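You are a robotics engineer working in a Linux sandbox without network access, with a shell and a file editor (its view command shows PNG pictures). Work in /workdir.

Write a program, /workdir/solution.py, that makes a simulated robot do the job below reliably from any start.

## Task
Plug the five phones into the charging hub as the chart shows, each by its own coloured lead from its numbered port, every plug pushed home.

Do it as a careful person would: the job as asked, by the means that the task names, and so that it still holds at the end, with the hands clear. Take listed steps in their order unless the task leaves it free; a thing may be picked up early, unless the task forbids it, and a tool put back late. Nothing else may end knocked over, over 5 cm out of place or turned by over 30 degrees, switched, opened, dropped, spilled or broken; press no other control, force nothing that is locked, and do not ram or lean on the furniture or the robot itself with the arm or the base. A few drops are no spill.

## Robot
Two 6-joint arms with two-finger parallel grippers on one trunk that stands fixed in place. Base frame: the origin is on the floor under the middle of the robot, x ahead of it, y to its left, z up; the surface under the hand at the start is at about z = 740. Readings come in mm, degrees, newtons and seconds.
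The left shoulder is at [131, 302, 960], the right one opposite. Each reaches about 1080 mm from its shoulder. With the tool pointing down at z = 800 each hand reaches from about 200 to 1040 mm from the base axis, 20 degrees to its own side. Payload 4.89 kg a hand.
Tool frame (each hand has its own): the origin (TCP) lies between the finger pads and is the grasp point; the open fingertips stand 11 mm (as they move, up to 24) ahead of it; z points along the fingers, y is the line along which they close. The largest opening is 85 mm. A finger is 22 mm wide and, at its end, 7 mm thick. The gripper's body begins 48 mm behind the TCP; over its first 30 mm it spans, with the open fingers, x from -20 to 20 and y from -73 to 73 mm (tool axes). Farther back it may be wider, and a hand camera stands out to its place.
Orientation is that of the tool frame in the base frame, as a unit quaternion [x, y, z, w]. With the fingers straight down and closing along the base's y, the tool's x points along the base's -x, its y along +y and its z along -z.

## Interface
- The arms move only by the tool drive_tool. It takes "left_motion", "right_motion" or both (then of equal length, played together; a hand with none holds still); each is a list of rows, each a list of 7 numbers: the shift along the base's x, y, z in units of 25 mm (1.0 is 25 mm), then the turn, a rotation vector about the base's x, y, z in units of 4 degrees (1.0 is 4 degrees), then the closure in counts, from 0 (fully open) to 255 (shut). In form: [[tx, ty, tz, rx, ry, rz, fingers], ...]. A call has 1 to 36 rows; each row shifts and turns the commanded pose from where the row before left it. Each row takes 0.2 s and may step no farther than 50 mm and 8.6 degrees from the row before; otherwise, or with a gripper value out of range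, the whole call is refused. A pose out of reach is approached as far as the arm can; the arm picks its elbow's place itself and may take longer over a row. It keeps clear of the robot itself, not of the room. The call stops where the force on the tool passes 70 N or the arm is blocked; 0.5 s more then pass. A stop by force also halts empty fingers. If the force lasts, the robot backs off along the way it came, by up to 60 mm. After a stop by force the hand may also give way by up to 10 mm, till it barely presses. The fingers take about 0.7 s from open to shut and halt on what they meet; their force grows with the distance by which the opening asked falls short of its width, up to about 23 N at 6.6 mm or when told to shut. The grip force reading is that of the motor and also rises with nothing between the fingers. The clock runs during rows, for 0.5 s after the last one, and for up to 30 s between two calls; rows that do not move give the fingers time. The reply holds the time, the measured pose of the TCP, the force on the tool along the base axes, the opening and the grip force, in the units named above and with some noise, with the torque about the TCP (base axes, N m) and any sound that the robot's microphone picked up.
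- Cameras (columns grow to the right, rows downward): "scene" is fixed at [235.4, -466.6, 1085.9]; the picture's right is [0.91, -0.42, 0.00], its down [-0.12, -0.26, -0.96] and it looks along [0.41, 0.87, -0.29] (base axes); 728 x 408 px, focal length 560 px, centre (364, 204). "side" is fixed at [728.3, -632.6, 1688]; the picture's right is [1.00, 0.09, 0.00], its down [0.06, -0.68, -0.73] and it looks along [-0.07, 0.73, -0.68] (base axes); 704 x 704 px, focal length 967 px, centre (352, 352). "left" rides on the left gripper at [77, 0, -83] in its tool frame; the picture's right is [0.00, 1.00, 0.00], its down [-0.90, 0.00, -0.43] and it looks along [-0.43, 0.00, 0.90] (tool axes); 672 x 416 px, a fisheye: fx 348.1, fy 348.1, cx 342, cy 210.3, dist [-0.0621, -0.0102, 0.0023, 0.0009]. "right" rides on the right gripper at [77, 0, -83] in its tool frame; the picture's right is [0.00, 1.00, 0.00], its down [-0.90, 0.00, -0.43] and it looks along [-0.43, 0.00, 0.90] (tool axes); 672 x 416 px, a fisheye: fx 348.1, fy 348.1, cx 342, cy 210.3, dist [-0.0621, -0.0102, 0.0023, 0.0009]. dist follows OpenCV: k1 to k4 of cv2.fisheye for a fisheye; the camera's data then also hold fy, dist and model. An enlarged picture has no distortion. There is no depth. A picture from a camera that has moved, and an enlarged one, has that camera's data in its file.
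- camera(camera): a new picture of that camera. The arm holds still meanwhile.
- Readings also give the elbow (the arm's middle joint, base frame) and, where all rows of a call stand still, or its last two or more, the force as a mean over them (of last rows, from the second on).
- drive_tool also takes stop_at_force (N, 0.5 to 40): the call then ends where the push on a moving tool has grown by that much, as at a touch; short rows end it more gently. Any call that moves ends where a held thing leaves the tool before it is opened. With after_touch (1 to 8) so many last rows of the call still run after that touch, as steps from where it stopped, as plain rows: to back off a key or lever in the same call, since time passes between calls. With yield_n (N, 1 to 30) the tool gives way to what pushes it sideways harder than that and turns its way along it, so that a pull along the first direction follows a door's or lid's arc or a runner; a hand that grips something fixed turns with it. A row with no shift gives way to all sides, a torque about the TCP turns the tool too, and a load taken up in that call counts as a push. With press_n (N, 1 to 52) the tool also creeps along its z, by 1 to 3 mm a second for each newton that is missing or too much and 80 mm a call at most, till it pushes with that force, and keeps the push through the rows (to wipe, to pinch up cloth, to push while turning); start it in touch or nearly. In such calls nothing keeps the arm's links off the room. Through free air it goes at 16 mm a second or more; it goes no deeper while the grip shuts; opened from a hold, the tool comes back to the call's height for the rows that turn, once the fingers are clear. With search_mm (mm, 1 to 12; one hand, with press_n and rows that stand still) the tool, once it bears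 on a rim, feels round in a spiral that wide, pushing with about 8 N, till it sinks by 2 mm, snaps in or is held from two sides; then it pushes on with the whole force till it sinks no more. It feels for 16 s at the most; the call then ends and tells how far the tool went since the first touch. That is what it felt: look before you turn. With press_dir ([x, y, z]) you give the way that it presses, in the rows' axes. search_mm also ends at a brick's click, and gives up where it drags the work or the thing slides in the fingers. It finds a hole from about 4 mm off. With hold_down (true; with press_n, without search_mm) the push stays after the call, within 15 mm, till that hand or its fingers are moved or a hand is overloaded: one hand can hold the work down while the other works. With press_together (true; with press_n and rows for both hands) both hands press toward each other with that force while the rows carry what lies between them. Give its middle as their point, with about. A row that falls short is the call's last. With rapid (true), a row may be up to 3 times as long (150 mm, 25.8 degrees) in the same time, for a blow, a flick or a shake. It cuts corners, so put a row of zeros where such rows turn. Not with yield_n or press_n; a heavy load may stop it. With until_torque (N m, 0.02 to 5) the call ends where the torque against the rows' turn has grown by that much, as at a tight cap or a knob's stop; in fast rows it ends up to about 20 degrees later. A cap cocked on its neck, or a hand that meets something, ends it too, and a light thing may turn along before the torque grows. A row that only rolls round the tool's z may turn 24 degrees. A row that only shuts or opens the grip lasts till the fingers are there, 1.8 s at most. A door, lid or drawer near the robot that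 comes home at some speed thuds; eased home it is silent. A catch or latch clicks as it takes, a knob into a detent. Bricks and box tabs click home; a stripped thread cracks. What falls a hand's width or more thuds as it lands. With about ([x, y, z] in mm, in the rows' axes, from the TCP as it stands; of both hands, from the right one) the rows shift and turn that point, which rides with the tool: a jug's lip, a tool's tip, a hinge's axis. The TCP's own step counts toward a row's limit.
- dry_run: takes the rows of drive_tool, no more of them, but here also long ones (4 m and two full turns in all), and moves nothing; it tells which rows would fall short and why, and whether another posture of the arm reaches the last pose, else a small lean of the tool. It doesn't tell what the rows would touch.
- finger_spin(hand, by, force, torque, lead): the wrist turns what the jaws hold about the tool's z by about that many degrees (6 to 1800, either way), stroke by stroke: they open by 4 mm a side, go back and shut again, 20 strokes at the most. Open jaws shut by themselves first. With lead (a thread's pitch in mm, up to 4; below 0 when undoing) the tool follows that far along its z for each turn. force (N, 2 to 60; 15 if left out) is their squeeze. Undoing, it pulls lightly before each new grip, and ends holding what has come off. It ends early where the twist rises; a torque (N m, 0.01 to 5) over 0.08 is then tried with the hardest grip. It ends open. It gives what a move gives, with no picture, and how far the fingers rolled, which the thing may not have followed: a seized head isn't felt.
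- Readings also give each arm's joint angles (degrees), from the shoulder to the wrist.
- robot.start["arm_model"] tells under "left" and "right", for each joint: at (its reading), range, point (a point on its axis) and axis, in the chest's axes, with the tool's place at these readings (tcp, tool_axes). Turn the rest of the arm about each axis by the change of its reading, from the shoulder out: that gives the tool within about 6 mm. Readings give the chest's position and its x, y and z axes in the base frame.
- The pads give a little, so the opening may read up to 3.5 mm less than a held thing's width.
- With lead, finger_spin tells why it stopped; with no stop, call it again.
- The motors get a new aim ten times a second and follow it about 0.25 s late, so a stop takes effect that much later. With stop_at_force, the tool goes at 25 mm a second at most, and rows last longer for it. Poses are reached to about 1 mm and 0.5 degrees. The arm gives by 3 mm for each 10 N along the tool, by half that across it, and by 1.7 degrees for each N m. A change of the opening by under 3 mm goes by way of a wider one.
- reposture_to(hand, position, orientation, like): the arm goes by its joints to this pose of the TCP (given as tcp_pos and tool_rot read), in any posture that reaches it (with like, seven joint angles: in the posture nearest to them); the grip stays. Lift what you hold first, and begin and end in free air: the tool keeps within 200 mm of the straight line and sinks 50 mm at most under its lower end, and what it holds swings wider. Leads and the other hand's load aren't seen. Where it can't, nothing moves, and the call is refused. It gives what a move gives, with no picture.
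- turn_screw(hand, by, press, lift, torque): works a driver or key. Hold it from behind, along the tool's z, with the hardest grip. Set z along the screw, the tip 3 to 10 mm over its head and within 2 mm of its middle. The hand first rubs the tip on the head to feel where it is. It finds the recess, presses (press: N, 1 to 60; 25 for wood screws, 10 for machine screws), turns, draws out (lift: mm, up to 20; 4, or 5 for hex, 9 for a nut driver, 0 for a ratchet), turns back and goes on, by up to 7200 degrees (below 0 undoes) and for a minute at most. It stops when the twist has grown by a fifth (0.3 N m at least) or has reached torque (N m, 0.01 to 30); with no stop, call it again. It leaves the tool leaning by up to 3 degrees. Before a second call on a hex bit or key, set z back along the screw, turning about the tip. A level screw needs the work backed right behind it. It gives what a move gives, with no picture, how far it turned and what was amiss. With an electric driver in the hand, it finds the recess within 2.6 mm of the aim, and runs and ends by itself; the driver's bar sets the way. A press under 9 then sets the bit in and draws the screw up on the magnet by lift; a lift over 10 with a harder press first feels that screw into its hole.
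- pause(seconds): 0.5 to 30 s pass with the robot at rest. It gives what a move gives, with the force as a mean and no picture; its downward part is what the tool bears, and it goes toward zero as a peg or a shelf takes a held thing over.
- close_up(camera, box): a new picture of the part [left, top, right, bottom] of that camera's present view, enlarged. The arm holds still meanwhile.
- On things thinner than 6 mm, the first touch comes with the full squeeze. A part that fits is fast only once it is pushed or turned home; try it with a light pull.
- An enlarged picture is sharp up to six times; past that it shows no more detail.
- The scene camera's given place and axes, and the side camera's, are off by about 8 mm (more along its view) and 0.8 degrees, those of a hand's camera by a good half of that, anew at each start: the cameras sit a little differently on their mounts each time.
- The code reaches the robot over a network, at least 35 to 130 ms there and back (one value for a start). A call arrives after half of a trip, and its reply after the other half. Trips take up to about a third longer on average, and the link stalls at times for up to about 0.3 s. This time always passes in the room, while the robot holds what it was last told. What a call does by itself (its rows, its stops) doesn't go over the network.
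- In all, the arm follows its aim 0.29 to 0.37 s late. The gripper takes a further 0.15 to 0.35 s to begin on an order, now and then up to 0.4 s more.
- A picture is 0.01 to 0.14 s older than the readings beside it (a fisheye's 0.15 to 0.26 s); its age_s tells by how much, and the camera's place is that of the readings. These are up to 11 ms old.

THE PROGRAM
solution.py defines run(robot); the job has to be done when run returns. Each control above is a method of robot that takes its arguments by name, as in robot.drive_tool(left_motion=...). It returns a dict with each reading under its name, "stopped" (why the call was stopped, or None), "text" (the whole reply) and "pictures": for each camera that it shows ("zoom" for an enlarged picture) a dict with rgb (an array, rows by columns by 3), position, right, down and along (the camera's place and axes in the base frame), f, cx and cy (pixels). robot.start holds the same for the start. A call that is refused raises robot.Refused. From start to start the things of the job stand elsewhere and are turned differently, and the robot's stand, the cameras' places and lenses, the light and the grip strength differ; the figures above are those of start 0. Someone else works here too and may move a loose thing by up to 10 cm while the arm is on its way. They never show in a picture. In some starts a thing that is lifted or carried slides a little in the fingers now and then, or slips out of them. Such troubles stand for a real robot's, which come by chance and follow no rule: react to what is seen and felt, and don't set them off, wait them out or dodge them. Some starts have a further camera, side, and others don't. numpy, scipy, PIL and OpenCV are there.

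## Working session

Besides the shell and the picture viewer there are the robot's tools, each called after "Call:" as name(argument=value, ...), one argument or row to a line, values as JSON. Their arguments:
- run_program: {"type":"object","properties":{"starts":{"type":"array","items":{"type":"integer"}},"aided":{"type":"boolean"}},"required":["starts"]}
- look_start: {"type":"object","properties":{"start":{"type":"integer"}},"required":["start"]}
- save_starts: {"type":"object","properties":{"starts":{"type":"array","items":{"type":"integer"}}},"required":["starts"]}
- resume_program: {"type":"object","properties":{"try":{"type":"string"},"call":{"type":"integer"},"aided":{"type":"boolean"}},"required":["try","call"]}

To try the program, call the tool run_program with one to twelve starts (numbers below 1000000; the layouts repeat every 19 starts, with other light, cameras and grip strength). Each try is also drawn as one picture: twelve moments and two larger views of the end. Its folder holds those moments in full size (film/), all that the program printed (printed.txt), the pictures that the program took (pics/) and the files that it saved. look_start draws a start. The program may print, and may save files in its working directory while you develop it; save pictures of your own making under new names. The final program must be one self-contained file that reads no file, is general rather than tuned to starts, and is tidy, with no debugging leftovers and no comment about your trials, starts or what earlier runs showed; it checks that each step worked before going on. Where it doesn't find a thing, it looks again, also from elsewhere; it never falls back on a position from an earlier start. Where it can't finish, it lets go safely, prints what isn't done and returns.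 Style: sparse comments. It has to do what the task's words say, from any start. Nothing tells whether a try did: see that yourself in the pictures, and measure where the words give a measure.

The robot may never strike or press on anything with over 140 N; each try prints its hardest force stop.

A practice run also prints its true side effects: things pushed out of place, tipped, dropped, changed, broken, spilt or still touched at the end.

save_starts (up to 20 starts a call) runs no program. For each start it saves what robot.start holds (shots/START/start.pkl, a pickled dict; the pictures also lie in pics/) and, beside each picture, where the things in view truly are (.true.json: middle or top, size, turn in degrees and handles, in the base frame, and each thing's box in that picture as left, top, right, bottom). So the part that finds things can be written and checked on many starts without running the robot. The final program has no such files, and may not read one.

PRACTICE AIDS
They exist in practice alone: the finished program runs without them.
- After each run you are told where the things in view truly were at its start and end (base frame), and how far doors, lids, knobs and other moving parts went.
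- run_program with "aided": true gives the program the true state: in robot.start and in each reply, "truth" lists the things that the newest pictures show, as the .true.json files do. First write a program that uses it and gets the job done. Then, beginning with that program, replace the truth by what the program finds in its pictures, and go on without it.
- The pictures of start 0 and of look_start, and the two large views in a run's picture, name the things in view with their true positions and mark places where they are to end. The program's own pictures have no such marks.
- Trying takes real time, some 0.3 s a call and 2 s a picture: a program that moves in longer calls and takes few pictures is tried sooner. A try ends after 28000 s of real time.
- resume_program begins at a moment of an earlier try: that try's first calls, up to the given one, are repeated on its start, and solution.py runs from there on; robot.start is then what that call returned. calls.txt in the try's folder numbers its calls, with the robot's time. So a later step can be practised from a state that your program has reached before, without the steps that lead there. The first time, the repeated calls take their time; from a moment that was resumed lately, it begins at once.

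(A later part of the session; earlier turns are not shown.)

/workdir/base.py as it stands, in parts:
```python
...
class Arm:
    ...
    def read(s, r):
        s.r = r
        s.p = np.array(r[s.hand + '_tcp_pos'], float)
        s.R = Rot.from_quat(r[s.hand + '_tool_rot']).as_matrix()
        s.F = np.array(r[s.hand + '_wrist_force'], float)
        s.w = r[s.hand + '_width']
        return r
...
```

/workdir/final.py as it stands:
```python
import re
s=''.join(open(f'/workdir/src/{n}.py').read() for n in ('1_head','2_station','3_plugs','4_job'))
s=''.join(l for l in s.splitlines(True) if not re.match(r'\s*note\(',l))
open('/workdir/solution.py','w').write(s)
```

Call:
run_program(
  starts=[5049,5045,5046,5037],
)

```text
start 5049: the program ran to its end; ended at 1051 s after 495 calls; force stops 0; side effects: none; picture: runs/030_start5049/film.png
truly, at the start (base frame, mm): red charging lead middle [507.0, 625.0, 742.0]; wide red plug middle [584.0, 551.0, 744.0], turned -113.0 degrees; narrow red plug middle [613.0, 621.0, 744.0], turned -114.0 degrees; green charging lead middle [579.0, 460.0, 742.0]; wide green plug middle [674.0, 509.0, 744.0], turned -84.0 degrees; narrow green plug middle [681.0, 433.0, 744.0], turned -83.0 degrees; blue charging lead middle [560.0, 268.0, 742.0]; wide blue plug middle [666.0, 279.0, 744.0], turned -63.0 degrees; narrow blue plug middle [631.0, 347.0, 744.0], turned -63.0 degrees; yellow charging lead middle [561.0, 145.0, 742.0]; wide yellow plug middle [648.0, 202.0, 744.0], turned -73.0 degrees; narrow yellow plug middle [669.0, 129.0, 744.0], turned -73.0 degrees; orange charging lead middle [473.0, 60.0, 742.0]; wide orange plug middle [572.0, 101.0, 744.0], turned -89.0 degrees; narrow orange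 plug middle [573.0, 25.0, 744.0], turned -89.0 degrees; spray pump middle [520.0, -80.0, 784.0], turned -90.0 degrees
truly, at the end (base frame, mm): red charging lead middle [627.0, 488.0, 759.0]; wide red plug middle [712.0, 385.0, 776.0], turned -90.0 degrees; narrow red plug middle [711.0, 585.0, 776.0], turned -90.0 degrees; green charging lead middle [634.0, 305.0, 761.0]; wide green plug middle [712.0, 425.0, 776.0], turned -90.0 degrees; narrow green plug middle [711.0, 186.0, 776.0], turned -90.0 degrees; blue charging lead middle [625.0, 405.0, 759.0]; wide blue plug middle [712.0, 305.0, 776.0], turned -90.0 degrees; narrow blue plug middle [711.0, 504.0, 776.0], turned -90.0 degrees; yellow charging lead middle [634.0, 227.0, 762.0]; wide yellow plug middle [712.0, 345.0, 776.0], turned -90.0 degrees; narrow yellow plug middle [711.0, 105.0, 776.0], turned -90.0 degrees; orange charging lead middle [634.0, 146.0, 762.0]; wide orange plug middle [712.0, 265.0, 776.0], turned -90.0 degrees; narrow orange plug middle [711.0, 25.0, 776.0], turned -90.0 degrees; white customer phone middle [795.0, 585.0, 776.0], turned -90.0 degrees
All ten plugs are home.
wall 966 cpu 44 calls 495

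start 5045: the program ran to its end; ended at 1126 s after 552 calls; force stops 0; side effects: none; picture: runs/030_start5045/film.png
truly, at the start (base frame, mm): red charging lead middle [617.0, 649.0, 742.0]; wide red plug middle [702.0, 583.0, 744.0], turned -107.0 degrees; narrow red plug middle [723.0, 656.0, 744.0], turned -107.0 degrees; green charging lead middle [490.0, 444.0, 742.0]; wide green plug middle [597.0, 444.0, 744.0], turned -111.0 degrees; narrow green plug middle [569.0, 373.0, 744.0], turned -111.0 degrees; blue charging lead middle [599.0, 253.0, 742.0]; wide blue plug middle [682.0, 180.0, 744.0], turned -81.0 degrees; narrow blue plug middle [669.0, 255.0, 744.0], turned -81.0 degrees; yellow charging lead middle [526.0, 304.0, 742.0]; wide yellow plug middle [633.0, 310.0, 744.0], turned -108.0 degrees; narrow yellow plug middle [609.0, 238.0, 744.0], turned -108.0 degrees; orange charging lead middle [429.0, 181.0, 742.0]; wide orange plug middle [536.0, 165.0, 744.0], turned -119.0 degrees; narrow orange plug middle [497.0, 99.0, 744.0], turned -119.0 degrees; spray pump middle [520.0, -80.0, 784.0], turned -90.0 degrees
truly, at the end (base frame, mm): red charging lead middle [625.0, 488.0, 761.0]; wide red plug middle [712.0, 385.0, 777.0], turned -90.0 degrees; narrow red plug middle [711.0, 585.0, 776.0], turned -90.0 degrees; green charging lead middle [635.0, 305.0, 759.0]; wide green plug middle [712.0, 425.0, 776.0], turned -90.0 degrees; narrow green plug middle [711.0, 185.0, 776.0], turned -90.0 degrees; blue charging lead middle [640.0, 423.0, 763.0]; wide blue plug middle [712.0, 305.0, 776.0], turned -90.0 degrees; narrow blue plug middle [711.0, 505.0, 776.0], turned -90.0 degrees; yellow charging lead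 middle [635.0, 226.0, 758.0]; wide yellow plug middle [712.0, 346.0, 776.0], turned -90.0 degrees; narrow yellow plug middle [711.0, 105.0, 776.0], turned -90.0 degrees; orange charging lead middle [636.0, 149.0, 758.0]; wide orange plug middle [712.0, 265.0, 776.0], turned -90.0 degrees; narrow orange plug middle [711.0, 25.0, 776.0], turned -90.0 degrees; white customer phone middle [795.0, 585.0, 776.0], turned -90.0 degrees
All ten plugs are home.
wall 988 cpu 44 calls 552

start 5046: the program ran to its end; ended at 1194 s after 550 calls; force stops 0; side effects: none; picture: runs/030_start5046/film.png
truly, at the start (base frame, mm): red charging lead middle [504.0, 484.0, 743.0]; wide red plug middle [598.0, 433.0, 744.0], turned -98.0 degrees; narrow red plug middle [608.0, 508.0, 744.0], turned -98.0 degrees; green charging lead middle [585.0, 495.0, 742.0]; wide green plug middle [691.0, 504.0, 744.0], turned -106.0 degrees; narrow green plug middle [669.0, 431.0, 744.0], turned -106.0 degrees; blue charging lead middle [561.0, 261.0, 743.0]; wide blue plug middle [667.0, 301.0, 745.0], turned -56.0 degrees; narrow blue plug middle [609.0, 347.0, 744.0], turned -52.0 degrees; yellow charging lead middle [564.0, 240.0, 744.0]; wide yellow plug middle [684.0, 239.0, 744.0], turned -111.0 degrees; narrow yellow plug middle [623.0, 162.0, 744.0], turned -109.0 degrees; orange charging lead middle [561.0, 64.0, 742.0]; wide orange plug middle [666.0, 42.0, 744.0], turned -123.0 degrees; narrow orange plug middle [624.0, -21.0, 744.0], turned -123.0 degrees; spray bottle middle [510.0, -253.0, 778.0], turned -90.0 degrees
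truly, at the end (base frame, mm): red charging lead middle [627.0, 483.0, 759.0]; wide red plug middle [712.0, 385.0, 776.0], turned -90.0 degrees; narrow red plug middle [711.0, 586.0, 776.0], turned -90.0 degrees; green charging lead middle [634.0, 305.0, 763.0]; wide green plug middle [712.0, 425.0, 776.0], turned -90.0 degrees; narrow green plug middle [711.0, 186.0, 776.0], turned -90.0 degrees; blue charging lead middle [626.0, 402.0, 760.0]; wide blue plug middle [712.0, 305.0, 776.0], turned -90.0 degrees; narrow blue plug middle [711.0, 505.0, 776.0], turned -90.0 degrees; yellow charging lead middle [633.0, 226.0, 763.0]; wide yellow plug middle [712.0, 345.0, 776.0], turned -90.0 degrees; narrow yellow plug middle [711.0, 105.0, 776.0], turned -90.0 degrees; orange charging lead middle [637.0, 150.0, 759.0]; wide orange plug middle [712.0, 265.0, 776.0], turned -90.0 degrees; narrow orange plug middle [711.0, 25.0, 776.0], turned -90.0 degrees; white customer phone middle [795.0, 585.0, 776.0], turned -90.0 degrees
All ten plugs are home.
wall 1069 cpu 54 calls 550

start 5037: the program ran to its end; ended at 948 s after 489 calls; force stops 0; side effects: none; picture: runs/030_start5037/film.png
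truly, at the start (base frame, mm): red charging lead middle [579.0, 543.0, 742.0]; wide red plug middle [683.0, 517.0, 744.0], turned -84.0 degrees; narrow red plug middle [673.0, 592.0, 744.0], turned -84.0 degrees; green charging lead middle [512.0, 468.0, 742.0]; wide green plug middle [619.0, 474.0, 744.0], turned -107.0 degrees; narrow green plug middle [596.0, 402.0, 744.0], turned -107.0 degrees; blue charging lead middle [513.0, 316.0, 743.0]; wide blue plug middle [610.0, 280.0, 744.0], turned -85.0 degrees; narrow blue plug middle [615.0, 357.0, 744.0], turned -86.0 degrees; yellow charging lead middle [457.0, 247.0, 742.0]; wide yellow plug middle [555.0, 290.0, 744.0], turned -89.0 degrees; narrow yellow plug middle [558.0, 213.0, 744.0], turned -88.0 degrees; orange charging lead middle [591.0, 54.0, 742.0]; wide orange plug middle [680.0, 114.0, 744.0], turned -77.0 degrees; narrow orange plug middle [696.0, 40.0, 744.0], turned -77.0 degrees; spray pump middle [520.0, -80.0, 784.0], turned -90.0 degrees
truly, at the end (base frame, mm): red charging lead middle [627.0, 482.0, 759.0]; wide red plug middle [712.0, 385.0, 776.0], turned -90.0 degrees; narrow red plug middle [711.0, 585.0, 776.0], turned -90.0 degrees; green charging lead middle [633.0, 305.0, 765.0]; wide green plug middle [712.0, 425.0, 776.0], turned -90.0 degrees; narrow green plug middle [711.0, 185.0, 776.0], turned -90.0 degrees; blue charging lead middle [625.0, 405.0, 759.0]; wide blue plug middle [712.0, 305.0, 776.0], turned -90.0 degrees; narrow blue plug middle [711.0, 505.0, 776.0], turned -90.0 degrees; yellow charging lead middle [635.0, 225.0, 759.0]; wide yellow plug middle [712.0, 345.0, 776.0], turned -90.0 degrees; narrow yellow plug middle [711.0, 105.0, 776.0], turned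 -90.0 degrees; orange charging lead middle [636.0, 148.0, 759.0]; wide orange plug middle [712.0, 265.0, 777.0], turned -90.0 degrees; narrow orange plug middle [711.0, 25.0, 776.0], turned -90.0 degrees; white customer phone middle [795.0, 585.0, 776.0], turned -90.0 degrees
All ten plugs are home.
wall 845 cpu 40 calls 489
```

```bash
cd /workdir && grep "^end\|grip None" runs/030*/notes.txt 2>/dev/null | head -40; python3 final.py && wc -l solution.py && md5sum solution.py && python3 -c "import ast;ast.parse(open('solution.py').read())" && tail -30 solution.py
```

```text
runs/030_start5037/notes.txt:end {'orange': 1, 'red': 1} {'orange': 1, 'yellow': 1, 'blue': 1, 'green': 1, 'red': 1}
runs/030_start5045/notes.txt:end {'orange': 1, 'green': 1} {'red': 3, 'yellow': 1, 'orange': 1, 'green': 1, 'blue': 1}
runs/030_start5046/notes.txt:  grip None
runs/030_start5046/notes.txt:  grip None
runs/030_start5046/notes.txt:end {'orange': 2, 'red': 1, 'green': 1} {'orange': 2, 'red': 2, 'green': 2, 'blue': 2, 'yellow': 1}
runs/030_start5049/notes.txt:end {'red': 1, 'green': 1} {'orange': 2, 'red': 1, 'green': 2, 'yellow': 2}
1356 solution.py
95d18e5ef4d9dbe445a99b069f3e129f  solution.py
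        steps = 0
        for _ in range(4):
            while self.open_sockets() and steps < MAX_STEPS:
                leads = [lead for lead in self.survey() if self.setbacks[lead.colour] < MAX_SETBACKS]
                if not leads:
                    break
                self.next_step(leads)
                steps += 1
            if all([self.check(socket) for socket in sorted(self.sockets, key=lambda s: s.place[1])]):
                return

    def stand_clear(self):
        """Put down whatever is still held and raise the hand."""
        hand = self.hand
        hand.aim_here()
        if hand.closure == 255:
            self.lower(FINGER_LENGTH + 2)
            self.let_go()
        hand.move((vec(*hand.aim[:2], max(hand.aim[2], 250)), None))


def run(robot):
    job = Job(robot)
    try:
        job.work()
    except Exception as reason:
        print(f'Stopped: {reason!r}')
    job.stand_clear()
    missing = [socket.name for socket in job.sockets if not socket.home] if job.sockets else ['all five leads']
    print('Not done: ' + ', '.join(missing) if missing else 'All ten plugs are home.')
```

```bash
cd /workdir && ls; ls runs | tail -20
```

```text
base.py
build.sh
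cal_t.py
dev_tail.py
ed.py
exp.py
exp_latch.py
exp_reseat.py
faults.py
faults2.py
final.py
geo.py
lib.py
light.py
m0.npy
mont.py
mos.py
nv.py
nv.sh
odd.py
pics
plug_t.py
replay.py
runs
shots
solution.py
solution_final_a.py
solution_final_b.py
src
src_010
src_017
src_019
src_020
src_022
src_026
src_029
start0
t1.py
t10.py
t11.py
t12.py
t13.py
t14.py
t15.py
t16.py
t17.py
t18.py
t19.py
t2.py
t20.py
t3.py
t4.py
t5.py
t6.py
t7.py
t8.py
t9.py
t_drag.py
t_station.py
v
026_start5031
026_start5034
027_start5023
028_start5023
029_start5023
029_start5035
029_start5036
029_start5038
029_start5039
029_start5041
029_start5042
029_start5043
029_start5047
029_start5049
029_start5053
029_start5061
030_start5037
030_start5045
030_start5046
030_start5049
```

Call:
run_program(
  starts=[6000,6001,6002,6003,6004,6005,6006,6007,6008,6009,6010,6011],
)

```text
start 6000: the program ran to its end; ended at 642 s after 342 calls; force stops 0; side effects: none; picture: runs/031_start6000/film.png
truly, at the start (base frame, mm): red charging lead middle [583.0, 584.0, 742.0]; wide red plug middle [690.0, 592.0, 744.0], turned -67.0 degrees; narrow red plug middle [657.0, 660.0, 744.0], turned -65.0 degrees; green charging lead middle [572.0, 503.0, 744.0]; wide green plug middle [674.0, 500.0, 744.0], turned -115.0 degrees; narrow green plug middle [654.0, 430.0, 744.0], turned -117.0 degrees; blue charging lead middle [514.0, 315.0, 742.0]; wide blue plug middle [620.0, 294.0, 744.0], turned -80.0 degrees; narrow blue plug middle [605.0, 369.0, 744.0], turned -80.0 degrees; yellow charging lead middle [526.0, 184.0, 742.0]; wide yellow plug middle [626.0, 225.0, 744.0], turned -89.0 degrees; narrow yellow plug middle [626.0, 149.0, 744.0], turned -89.0 degrees; orange charging lead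 middle [454.0, 109.0, 743.0]; wide orange plug middle [532.0, 182.0, 745.0], turned -68.0 degrees; narrow orange plug middle [560.0, 111.0, 744.0], turned -68.0 degrees; spray pump middle [520.0, -80.0, 784.0], turned -90.0 degrees
truly, at the end (base frame, mm): red charging lead middle [625.0, 485.0, 759.0]; wide red plug middle [712.0, 385.0, 776.0], turned -90.0 degrees; narrow red plug middle [711.0, 585.0, 776.0], turned -90.0 degrees; green charging lead middle [634.0, 306.0, 763.0]; wide green plug middle [712.0, 425.0, 776.0], turned -90.0 degrees; narrow green plug middle [711.0, 185.0, 776.0], turned -90.0 degrees; blue charging lead middle [626.0, 404.0, 758.0]; wide blue plug middle [712.0, 305.0, 776.0], turned -90.0 degrees; narrow blue plug middle [711.0, 505.0, 776.0], turned -90.0 degrees; yellow charging lead middle [633.0, 226.0, 764.0]; wide yellow plug middle [712.0, 345.0, 776.0], turned -90.0 degrees; narrow yellow plug middle [711.0, 105.0, 776.0], turned -90.0 degrees; orange charging lead middle [634.0, 146.0, 761.0]; wide orange plug middle [712.0, 265.0, 776.0], turned -90.0 degrees; narrow orange plug middle [711.0, 25.0, 776.0], turned -90.0 degrees; white customer phone middle [795.0, 585.0, 776.0], turned -90.0 degrees
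All ten plugs are home.

start 6001: the program ran to its end; ended at 679 s after 354 calls; force stops 0; side effects: none; picture: runs/031_start6001/film.png
truly, at the start (base frame, mm): red charging lead middle [585.0, 550.0, 743.0]; wide red plug middle [686.0, 514.0, 744.0], turned -89.0 degrees; narrow red plug middle [683.0, 590.0, 744.0], turned -88.0 degrees; green charging lead middle [579.0, 502.0, 742.0]; wide green plug middle [675.0, 553.0, 744.0], turned -82.0 degrees; narrow green plug middle [681.0, 477.0, 744.0], turned -82.0 degrees; blue charging lead middle [554.0, 217.0, 743.0]; wide blue plug middle [653.0, 176.0, 744.0], turned -92.0 degrees; narrow blue plug middle [654.0, 252.0, 744.0], turned -92.0 degrees; yellow charging lead middle [557.0, 178.0, 742.0]; wide yellow plug middle [658.0, 213.0, 744.0], turned -92.0 degrees; narrow yellow plug middle [655.0, 137.0, 744.0], turned -92.0 degrees; orange charging lead middle [565.0, 10.0, 742.0]; wide orange plug middle [669.0, 37.0, 744.0], turned -96.0 degrees; narrow orange plug middle [659.0, -39.0, 744.0], turned -96.0 degrees; spray pump middle [520.0, -80.0, 784.0], turned -90.0 degrees
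truly, at the end (base frame, mm): red charging lead middle [625.0, 485.0, 758.0]; wide red plug middle [712.0, 385.0, 776.0], turned -90.0 degrees; narrow red plug middle [711.0, 585.0, 776.0], turned -90.0 degrees; green charging lead middle [634.0, 305.0, 762.0]; wide green plug middle [712.0, 425.0, 776.0], turned -90.0 degrees; narrow green plug middle [711.0, 185.0, 776.0], turned -90.0 degrees; blue charging lead middle [625.0, 405.0, 760.0]; wide blue plug middle [712.0, 305.0, 776.0], turned -90.0 degrees; narrow blue plug middle [711.0, 505.0, 776.0], turned -90.0 degrees; yellow charging lead middle [635.0, 225.0, 757.0]; wide yellow plug middle [712.0, 345.0, 775.0], turned -90.0 degrees; narrow yellow plug middle [711.0, 105.0, 776.0], turned -90.0 degrees; orange charging lead middle [635.0, 145.0, 759.0]; wide orange plug middle [712.0, 265.0, 776.0], turned -90.0 degrees; narrow orange plug middle [711.0, 25.0, 776.0], turned -90.0 degrees; white customer phone middle [795.0, 585.0, 776.0], turned -90.0 degrees
All ten plugs are home.

start 6002: the program ran to its end; ended at 664 s after 336 calls; force stops 0; side effects: none; picture: runs/031_start6002/film.png
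truly, at the start (base frame, mm): red charging lead middle [522.0, 596.0, 742.0]; wide red plug middle [617.0, 547.0, 744.0], turned -96.0 degrees; narrow red plug middle [625.0, 623.0, 744.0], turned -96.0 degrees; green charging lead middle [489.0, 373.0, 743.0]; wide green plug middle [596.0, 397.0, 744.0], turned -98.0 degrees; narrow green plug middle [578.0, 319.0, 744.0], turned -97.0 degrees; blue charging lead middle [560.0, 350.0, 742.0]; wide blue plug middle [654.0, 301.0, 744.0], turned -95.0 degrees; narrow blue plug middle [663.0, 377.0, 744.0], turned -96.0 degrees; yellow charging lead middle [502.0, 153.0, 742.0]; wide yellow plug middle [593.0, 208.0, 744.0], turned -80.0 degrees; narrow yellow plug middle [606.0, 133.0, 744.0], turned -80.0 degrees; orange charging lead middle [535.0, 33.0, 742.0]; wide orange plug middle [641.0, 51.0, 744.0], turned -101.0 degrees; narrow orange plug middle [625.0, -23.0, 744.0], turned -101.0 degrees; spray pump middle [520.0, -80.0, 784.0], turned -90.0 degrees
truly, at the end (base frame, mm): red charging lead middle [625.0, 486.0, 759.0]; wide red plug middle [712.0, 385.0, 776.0], turned -90.0 degrees; narrow red plug middle [711.0, 585.0, 776.0], turned -90.0 degrees; green charging lead middle [633.0, 305.0, 764.0]; wide green plug middle [712.0, 425.0, 776.0], turned -90.0 degrees; narrow green plug middle [711.0, 185.0, 776.0], turned -90.0 degrees; blue charging lead middle [625.0, 405.0, 760.0]; wide blue plug middle [712.0, 305.0, 776.0], turned -90.0 degrees; narrow blue plug middle [711.0, 505.0, 776.0], turned -90.0 degrees; yellow charging lead middle [635.0, 226.0, 760.0]; wide yellow plug middle [712.0, 345.0, 776.0], turned -90.0 degrees; narrow yellow plug middle [711.0, 105.0, 776.0], turned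 -90.0 degrees; orange charging lead middle [635.0, 145.0, 759.0]; wide orange plug middle [712.0, 265.0, 776.0], turned -90.0 degrees; narrow orange plug middle [711.0, 26.0, 776.0], turned -90.0 degrees; white customer phone middle [795.0, 585.0, 776.0], turned -90.0 degrees
All ten plugs are home.

start 6003: the program ran to its end; ended at 621 s after 320 calls; force stops 0; side effects: none; picture: runs/031_start6003/film.png
truly, at the start (base frame, mm): red charging lead middle [685.0, 526.0, 742.0]; wide red plug middle [792.0, 520.0, 744.0], turned -72.0 degrees; narrow red plug middle [768.0, 592.0, 744.0], turned -72.0 degrees; green charging lead middle [608.0, 380.0, 742.0]; wide green plug middle [715.0, 382.0, 744.0], turned -110.0 degrees; narrow green plug middle [688.0, 311.0, 744.0], turned -110.0 degrees; blue charging lead middle [686.0, 349.0, 744.0]; wide blue plug middle [781.0, 302.0, 744.0], turned -93.0 degrees; narrow blue plug middle [784.0, 378.0, 744.0], turned -93.0 degrees; yellow charging lead middle [684.0, 156.0, 742.0]; wide yellow plug middle [773.0, 216.0, 744.0], turned -77.0 degrees; narrow yellow plug middle [789.0, 142.0, 744.0], turned -77.0 degrees; orange charging lead middle [656.0, -17.0, 742.0]; wide orange plug middle [747.0, 36.0, 744.0], turned -78.0 degrees; narrow orange plug middle [762.0, -38.0, 744.0], turned -78.0 degrees; spray pump middle [620.0, -80.0, 784.0], turned -90.0 degrees
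truly, at the end (base frame, mm): red charging lead middle [725.0, 485.0, 759.0]; wide red plug middle [812.0, 385.0, 776.0], turned -90.0 degrees; narrow red plug middle [811.0, 584.0, 776.0], turned -90.0 degrees; green charging lead middle [734.0, 304.0, 763.0]; wide green plug middle [812.0, 425.0, 776.0], turned -90.0 degrees; narrow green plug middle [811.0, 184.0, 776.0], turned -90.0 degrees; blue charging lead middle [726.0, 406.0, 762.0]; wide blue plug middle [812.0, 305.0, 776.0], turned -90.0 degrees; narrow blue plug middle [811.0, 505.0, 776.0], turned -90.0 degrees; yellow charging lead middle [735.0, 225.0, 758.0]; wide yellow plug middle [812.0, 345.0, 776.0], turned -90.0 degrees; narrow yellow plug middle [811.0, 105.0, 776.0], turned -90.0 degrees; orange charging lead middle [734.0, 147.0, 760.0]; wide orange plug middle [812.0, 265.0, 776.0], turned -90.0 degrees; narrow orange plug middle [811.0, 25.0, 776.0], turned -90.0 degrees; white customer phone middle [895.0, 585.0, 776.0], turned -90.0 degrees
All ten plugs are home.

start 6004: the program ran to its end; ended at 742 s after 353 calls; force stops 0; side effects: none; picture: runs/031_start6004/film.png
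truly, at the start (base frame, mm): red charging lead middle [545.0, 560.0, 742.0]; wide red plug middle [648.0, 531.0, 744.0], turned -85.0 degrees; narrow red plug middle [640.0, 606.0, 744.0], turned -85.0 degrees; green charging lead middle [531.0, 329.0, 742.0]; wide green plug middle [627.0, 375.0, 744.0], turned -86.0 degrees; narrow green plug middle [634.0, 299.0, 744.0], turned -86.0 degrees; blue charging lead middle [554.0, 290.0, 743.0]; wide blue plug middle [656.0, 259.0, 744.0], turned -86.0 degrees; narrow blue plug middle [650.0, 335.0, 744.0], turned -86.0 degrees; yellow charging lead middle [450.0, 245.0, 744.0]; wide yellow plug middle [535.0, 303.0, 745.0], turned -78.0 degrees; narrow yellow plug middle [558.0, 235.0, 744.0], turned -78.0 degrees; orange charging lead middle [547.0, -23.0, 742.0]; wide orange plug middle [619.0, 39.0, 744.0], turned -56.0 degrees; narrow orange plug middle [660.0, -25.0, 744.0], turned -56.0 degrees; spray pump middle [520.0, -80.0, 784.0], turned -90.0 degrees
truly, at the end (base frame, mm): red charging lead middle [626.0, 486.0, 759.0]; wide red plug middle [712.0, 385.0, 776.0], turned -90.0 degrees; narrow red plug middle [711.0, 585.0, 776.0], turned -90.0 degrees; green charging lead middle [634.0, 304.0, 762.0]; wide green plug middle [712.0, 425.0, 776.0], turned -90.0 degrees; narrow green plug middle [711.0, 185.0, 776.0], turned -90.0 degrees; blue charging lead middle [625.0, 405.0, 760.0]; wide blue plug middle [712.0, 305.0, 776.0], turned -90.0 degrees; narrow blue plug middle [711.0, 505.0, 776.0], turned -90.0 degrees; yellow charging lead middle [635.0, 225.0, 759.0]; wide yellow plug middle [712.0, 345.0, 776.0], turned -90.0 degrees; narrow yellow plug middle [711.0, 105.0, 776.0], turned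 -90.0 degrees; orange charging lead middle [636.0, 150.0, 759.0]; wide orange plug middle [712.0, 265.0, 776.0], turned -90.0 degrees; narrow orange plug middle [711.0, 25.0, 776.0], turned -90.0 degrees; white customer phone middle [795.0, 585.0, 776.0], turned -90.0 degrees
All ten plugs are home.

start 6005: the program ran to its end; ended at 707 s after 345 calls; force stops 0; side effects: none; picture: runs/031_start6005/film.png
truly, at the start (base frame, mm): red charging lead middle [487.0, 575.0, 742.0]; wide red plug middle [587.0, 535.0, 744.0], turned -91.0 degrees; narrow red plug middle [587.0, 611.0, 744.0], turned -91.0 degrees; green charging lead middle [508.0, 339.0, 742.0]; wide green plug middle [608.0, 376.0, 744.0], turned -91.0 degrees; narrow green plug middle [606.0, 300.0, 744.0], turned -90.0 degrees; blue charging lead middle [582.0, 387.0, 743.0]; wide blue plug middle [685.0, 358.0, 744.0], turned -85.0 degrees; narrow blue plug middle [678.0, 433.0, 744.0], turned -85.0 degrees; yellow charging lead middle [607.0, 160.0, 742.0]; wide yellow plug middle [695.0, 213.0, 744.0], turned -74.0 degrees; narrow yellow plug middle [715.0, 139.0, 744.0], turned -74.0 degrees; orange charging lead middle [492.0, 20.0, 742.0]; wide orange plug middle [558.0, 105.0, 744.0], turned -59.0 degrees; narrow orange plug middle [596.0, 40.0, 744.0], turned -59.0 degrees; spray pump middle [520.0, -80.0, 784.0], turned -90.0 degrees
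truly, at the end (base frame, mm): red charging lead middle [626.0, 486.0, 759.0]; wide red plug middle [712.0, 385.0, 776.0], turned -90.0 degrees; narrow red plug middle [711.0, 585.0, 776.0], turned -90.0 degrees; green charging lead middle [634.0, 305.0, 762.0]; wide green plug middle [712.0, 425.0, 776.0], turned -90.0 degrees; narrow green plug middle [711.0, 185.0, 776.0], turned -90.0 degrees; blue charging lead middle [625.0, 404.0, 761.0]; wide blue plug middle [712.0, 305.0, 776.0], turned -90.0 degrees; narrow blue plug middle [711.0, 505.0, 776.0], turned -90.0 degrees; yellow charging lead middle [635.0, 228.0, 760.0]; wide yellow plug middle [712.0, 345.0, 776.0], turned -90.0 degrees; narrow yellow plug middle [711.0, 105.0, 776.0], turned -90.0 degrees; orange charging lead middle [635.0, 145.0, 758.0]; wide orange plug middle [712.0, 265.0, 776.0], turned -90.0 degrees; narrow orange plug middle [711.0, 25.0, 776.0], turned -90.0 degrees; white customer phone middle [795.0, 585.0, 776.0], turned -90.0 degrees
All ten plugs are home.

start 6006: the program ran to its end; ended at 666 s after 323 calls; force stops 0; side effects: none; picture: runs/031_start6006/film.png
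truly, at the start (base frame, mm): red charging lead middle [579.0, 543.0, 742.0]; wide red plug middle [683.0, 517.0, 744.0], turned -84.0 degrees; narrow red plug middle [673.0, 592.0, 744.0], turned -84.0 degrees; green charging lead middle [512.0, 468.0, 742.0]; wide green plug middle [619.0, 474.0, 744.0], turned -107.0 degrees; narrow green plug middle [596.0, 402.0, 744.0], turned -107.0 degrees; blue charging lead middle [513.0, 316.0, 743.0]; wide blue plug middle [610.0, 280.0, 744.0], turned -85.0 degrees; narrow blue plug middle [615.0, 357.0, 744.0], turned -86.0 degrees; yellow charging lead middle [457.0, 247.0, 742.0]; wide yellow plug middle [555.0, 290.0, 744.0], turned -89.0 degrees; narrow yellow plug middle [558.0, 213.0, 744.0], turned -88.0 degrees; orange charging lead middle [591.0, 54.0, 742.0]; wide orange plug middle [680.0, 114.0, 744.0], turned -77.0 degrees; narrow orange plug middle [696.0, 40.0, 744.0], turned -77.0 degrees; spray pump middle [520.0, -80.0, 784.0], turned -90.0 degrees
truly, at the end (base frame, mm): red charging lead middle [626.0, 485.0, 759.0]; wide red plug middle [712.0, 385.0, 776.0], turned -90.0 degrees; narrow red plug middle [711.0, 585.0, 776.0], turned -90.0 degrees; green charging lead middle [634.0, 305.0, 761.0]; wide green plug middle [712.0, 425.0, 776.0], turned -90.0 degrees; narrow green plug middle [711.0, 184.0, 776.0], turned -90.0 degrees; blue charging lead middle [625.0, 405.0, 761.0]; wide blue plug middle [712.0, 305.0, 776.0], turned -90.0 degrees; narrow blue plug middle [711.0, 505.0, 776.0], turned -90.0 degrees; yellow charging lead middle [635.0, 225.0, 760.0]; wide yellow plug middle [712.0, 345.0, 776.0], turned -90.0 degrees; narrow yellow plug middle [711.0, 105.0, 776.0], turned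 -90.0 degrees; orange charging lead middle [635.0, 146.0, 759.0]; wide orange plug middle [712.0, 265.0, 776.0], turned -90.0 degrees; narrow orange plug middle [711.0, 25.0, 776.0], turned -90.0 degrees; white customer phone middle [795.0, 585.0, 776.0], turned -90.0 degrees
All ten plugs are home.

start 6007: the program ran to its end; ended at 747 s after 350 calls; force stops 0; side effects: none; picture: runs/031_start6007/film.png
truly, at the start (base frame, mm): red charging lead middle [470.0, 434.0, 743.0]; wide red plug middle [573.0, 464.0, 745.0], turned -53.0 degrees; narrow red plug middle [527.0, 524.0, 744.0], turned -53.0 degrees; green charging lead middle [593.0, 452.0, 742.0]; wide green plug middle [700.0, 448.0, 744.0], turned -113.0 degrees; narrow green plug middle [669.0, 378.0, 744.0], turned -113.0 degrees; blue charging lead middle [562.0, 280.0, 742.0]; wide blue plug middle [645.0, 213.0, 744.0], turned -108.0 degrees; narrow blue plug middle [667.0, 286.0, 744.0], turned -108.0 degrees; yellow charging lead middle [489.0, 79.0, 742.0]; wide yellow plug middle [558.0, 161.0, 744.0], turned -61.0 degrees; narrow yellow plug middle [594.0, 94.0, 744.0], turned -61.0 degrees; orange charging lead middle [608.0, 82.0, 742.0]; wide orange plug middle [709.0, 123.0, 744.0], turned -130.0 degrees; narrow orange plug middle [660.0, 65.0, 744.0], turned -130.0 degrees; spray pump middle [520.0, -130.0, 784.0], turned -90.0 degrees
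truly, at the end (base frame, mm): red charging lead middle [626.0, 433.0, 760.0]; wide red plug middle [712.0, 335.0, 776.0], turned -90.0 degrees; narrow red plug middle [711.0, 535.0, 776.0], turned -90.0 degrees; green charging lead middle [633.0, 256.0, 763.0]; wide green plug middle [712.0, 375.0, 776.0], turned -90.0 degrees; narrow green plug middle [711.0, 135.0, 776.0], turned -90.0 degrees; blue charging lead middle [626.0, 355.0, 758.0]; wide blue plug middle [712.0, 255.0, 776.0], turned -90.0 degrees; narrow blue plug middle [711.0, 455.0, 776.0], turned -90.0 degrees; yellow charging lead middle [635.0, 176.0, 760.0]; wide yellow plug middle [712.0, 295.0, 776.0], turned -90.0 degrees; narrow yellow plug middle [711.0, 55.0, 776.0], turned -90.0 degrees; orange charging lead middle [644.0, 85.0, 761.0]; wide orange plug middle [712.0, 215.0, 776.0], turned -90.0 degrees; narrow orange plug middle [711.0, -25.0, 776.0], turned -90.0 degrees; white customer phone middle [795.0, 535.0, 776.0], turned -90.0 degrees
All ten plugs are home.

start 6008: the program ran to its end; ended at 800 s after 375 calls; force stops 0; side effects: none; picture: runs/031_start6008/film.png
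truly, at the start (base frame, mm): red charging lead middle [534.0, 612.0, 742.0]; wide red plug middle [607.0, 534.0, 744.0], turned -116.0 degrees; narrow red plug middle [639.0, 603.0, 744.0], turned -116.0 degrees; green charging lead middle [495.0, 370.0, 743.0]; wide green plug middle [603.0, 385.0, 744.0], turned -101.0 degrees; narrow green plug middle [581.0, 312.0, 744.0], turned -102.0 degrees; blue charging lead middle [562.0, 397.0, 742.0]; wide blue plug middle [664.0, 365.0, 744.0], turned -86.0 degrees; narrow blue plug middle [658.0, 441.0, 744.0], turned -86.0 degrees; yellow charging lead middle [619.0, 178.0, 742.0]; wide yellow plug middle [713.0, 202.0, 744.0], turned -98.0 degrees; narrow yellow plug middle [701.0, 127.0, 744.0], turned -98.0 degrees; orange charging lead middle [450.0, 180.0, 742.0]; wide orange plug middle [557.0, 177.0, 744.0], turned -113.0 degrees; narrow orange plug middle [526.0, 107.0, 744.0], turned -113.0 degrees; spray pump middle [520.0, -80.0, 784.0], turned -90.0 degrees
truly, at the end (base frame, mm): red charging lead middle [626.0, 485.0, 758.0]; wide red plug middle [712.0, 385.0, 776.0], turned -90.0 degrees; narrow red plug middle [711.0, 585.0, 776.0], turned -90.0 degrees; green charging lead middle [634.0, 305.0, 761.0]; wide green plug middle [712.0, 425.0, 776.0], turned -89.0 degrees; narrow green plug middle [711.0, 185.0, 776.0], turned -90.0 degrees; blue charging lead middle [626.0, 405.0, 759.0]; wide blue plug middle [712.0, 305.0, 776.0], turned -90.0 degrees; narrow blue plug middle [711.0, 505.0, 776.0], turned -90.0 degrees; yellow charging lead middle [638.0, 226.0, 763.0]; wide yellow plug middle [712.0, 345.0, 776.0], turned -90.0 degrees; narrow yellow plug middle [711.0, 105.0, 776.0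], turned -90.0 degrees; orange charging lead middle [634.0, 145.0, 761.0]; wide orange plug middle [712.0, 265.0, 776.0], turned -90.0 degrees; narrow orange plug middle [711.0, 25.0, 776.0], turned -90.0 degrees; white customer phone middle [795.0, 585.0, 776.0], turned -90.0 degrees
All ten plugs are home.

start 6009: the program ran to its end; ended at 643 s after 348 calls; force stops 0; side effects: none; picture: runs/031_start6009/film.png
truly, at the start (base frame, mm): red charging lead middle [580.0, 577.0, 742.0]; wide red plug middle [673.0, 523.0, 744.0], turned -100.0 degrees; narrow red plug middle [684.0, 598.0, 744.0], turned -100.0 degrees; green charging lead middle [576.0, 398.0, 742.0]; wide green plug middle [664.0, 460.0, 744.0], turned -76.0 degrees; narrow green plug middle [681.0, 386.0, 744.0], turned -76.0 degrees; blue charging lead middle [559.0, 195.0, 742.0]; wide blue plug middle [664.0, 178.0, 744.0], turned -79.0 degrees; narrow blue plug middle [648.0, 252.0, 744.0], turned -79.0 degrees; yellow charging lead middle [491.0, 196.0, 743.0]; wide yellow plug middle [597.0, 213.0, 745.0], turned -100.0 degrees; narrow yellow plug middle [580.0, 140.0, 744.0], turned -101.0 degrees; orange charging lead middle [527.0, 88.0, 742.0]; wide orange plug middle [634.0, 82.0, 744.0], turned -114.0 degrees; narrow orange plug middle [601.0, 13.0, 744.0], turned -114.0 degrees; spray pump middle [520.0, -80.0, 784.0], turned -90.0 degrees
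truly, at the end (base frame, mm): red charging lead middle [626.0, 485.0, 759.0]; wide red plug middle [712.0, 385.0, 776.0], turned -90.0 degrees; narrow red plug middle [711.0, 585.0, 776.0], turned -90.0 degrees; green charging lead middle [633.0, 306.0, 763.0]; wide green plug middle [712.0, 425.0, 776.0], turned -90.0 degrees; narrow green plug middle [711.0, 186.0, 776.0], turned -90.0 degrees; blue charging lead middle [625.0, 404.0, 762.0]; wide blue plug middle [712.0, 305.0, 776.0], turned -90.0 degrees; narrow blue plug middle [711.0, 505.0, 776.0], turned -90.0 degrees; yellow charging lead middle [635.0, 226.0, 758.0]; wide yellow plug middle [712.0, 345.0, 777.0], turned -90.0 degrees; narrow yellow plug middle [711.0, 105.0, 776.0], turned -90.0 degrees; orange charging lead middle [635.0, 145.0, 760.0]; wide orange plug middle [712.0, 265.0, 776.0], turned -90.0 degrees; narrow orange plug middle [711.0, 25.0, 776.0], turned -90.0 degrees; white customer phone middle [795.0, 585.0, 776.0], turned -90.0 degrees
All ten plugs are home.

start 6010: the program ran to its end; ended at 598 s after 310 calls; force stops 0; side effects: none; picture: runs/031_start6010/film.png
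truly, at the start (base frame, mm): red charging lead middle [486.0, 584.0, 743.0]; wide red plug middle [578.0, 529.0, 745.0], turned -100.0 degrees; narrow red plug middle [590.0, 603.0, 744.0], turned -99.0 degrees; green charging lead middle [559.0, 549.0, 742.0]; wide green plug middle [663.0, 520.0, 744.0], turned -127.0 degrees; narrow green plug middle [614.0, 461.0, 744.0], turned -125.0 degrees; blue charging lead middle [577.0, 340.0, 742.0]; wide blue plug middle [681.0, 312.0, 744.0], turned -84.0 degrees; narrow blue plug middle [672.0, 388.0, 744.0], turned -84.0 degrees; yellow charging lead middle [597.0, 210.0, 742.0]; wide yellow plug middle [703.0, 194.0, 744.0], turned -120.0 degrees; narrow yellow plug middle [664.0, 128.0, 744.0], turned -120.0 degrees; orange charging lead middle [450.0, 80.0, 742.0]; wide orange plug middle [555.0, 102.0, 744.0], turned -99.0 degrees; narrow orange plug middle [542.0, 27.0, 744.0], turned -99.0 degrees; spray pump middle [520.0, -80.0, 784.0], turned -90.0 degrees
truly, at the end (base frame, mm): red charging lead middle [625.0, 486.0, 759.0]; wide red plug middle [712.0, 385.0, 776.0], turned -90.0 degrees; narrow red plug middle [711.0, 585.0, 776.0], turned -90.0 degrees; green charging lead middle [633.0, 305.0, 765.0]; wide green plug middle [712.0, 425.0, 776.0], turned -90.0 degrees; narrow green plug middle [711.0, 185.0, 776.0], turned -90.0 degrees; blue charging lead middle [625.0, 405.0, 760.0]; wide blue plug middle [712.0, 305.0, 776.0], turned -90.0 degrees; narrow blue plug middle [711.0, 505.0, 776.0], turned -90.0 degrees; yellow charging lead middle [635.0, 226.0, 758.0]; wide yellow plug middle [712.0, 345.0, 776.0], turned -90.0 degrees; narrow yellow plug middle [711.0, 105.0, 776.0], turned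 -90.0 degrees; orange charging lead middle [634.0, 146.0, 760.0]; wide orange plug middle [712.0, 265.0, 776.0], turned -90.0 degrees; narrow orange plug middle [711.0, 25.0, 776.0], turned -90.0 degrees; white customer phone middle [795.0, 585.0, 776.0], turned -90.0 degrees
All ten plugs are home.

start 6011: the program ran to its end; ended at 630 s after 340 calls; force stops 0; side effects: none; picture: runs/031_start6011/film.png
truly, at the start (base frame, mm): red charging lead middle [672.0, 654.0, 742.0]; wide red plug middle [774.0, 620.0, 744.0], turned -88.0 degrees; narrow red plug middle [770.0, 696.0, 744.0], turned -88.0 degrees; green charging lead middle [608.0, 425.0, 744.0]; wide green plug middle [679.0, 506.0, 744.0], turned -61.0 degrees; narrow green plug middle [712.0, 439.0, 744.0], turned -63.0 degrees; blue charging lead middle [617.0, 338.0, 744.0]; wide blue plug middle [721.0, 308.0, 744.0], turned -84.0 degrees; narrow blue plug middle [710.0, 382.0, 744.0], turned -83.0 degrees; yellow charging lead middle [711.0, 172.0, 742.0]; wide yellow plug middle [810.0, 214.0, 744.0], turned -88.0 degrees; narrow yellow plug middle [811.0, 138.0, 744.0], turned -88.0 degrees; orange charging lead middle [639.0, 36.0, 742.0]; wide orange plug middle [711.0, 109.0, 744.0], turned -58.0 degrees; narrow orange plug middle [750.0, 44.0, 744.0], turned -58.0 degrees; spray pump middle [620.0, -30.0, 784.0], turned -90.0 degrees
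truly, at the end (base frame, mm): red charging lead middle [725.0, 535.0, 759.0]; wide red plug middle [812.0, 435.0, 776.0], turned -90.0 degrees; narrow red plug middle [811.0, 635.0, 776.0], turned -90.0 degrees; green charging lead middle [733.0, 355.0, 763.0]; wide green plug middle [812.0, 475.0, 776.0], turned -90.0 degrees; narrow green plug middle [811.0, 235.0, 776.0], turned -90.0 degrees; blue charging lead middle [725.0, 456.0, 762.0]; wide blue plug middle [812.0, 355.0, 776.0], turned -90.0 degrees; narrow blue plug middle [811.0, 555.0, 776.0], turned -90.0 degrees; yellow charging lead middle [735.0, 275.0, 759.0]; wide yellow plug middle [812.0, 395.0, 776.0], turned -90.0 degrees; narrow yellow plug middle [811.0, 155.0, 776.0], turned -90.0 degrees; orange charging lead middle [735.0, 197.0, 760.0]; wide orange plug middle [812.0, 315.0, 776.0], turned -90.0 degrees; narrow orange plug middle [811.0, 75.0, 776.0], turned -90.0 degrees; white customer phone middle [895.0, 635.0, 776.0], turned -90.0 degrees
All ten plugs are home.
```

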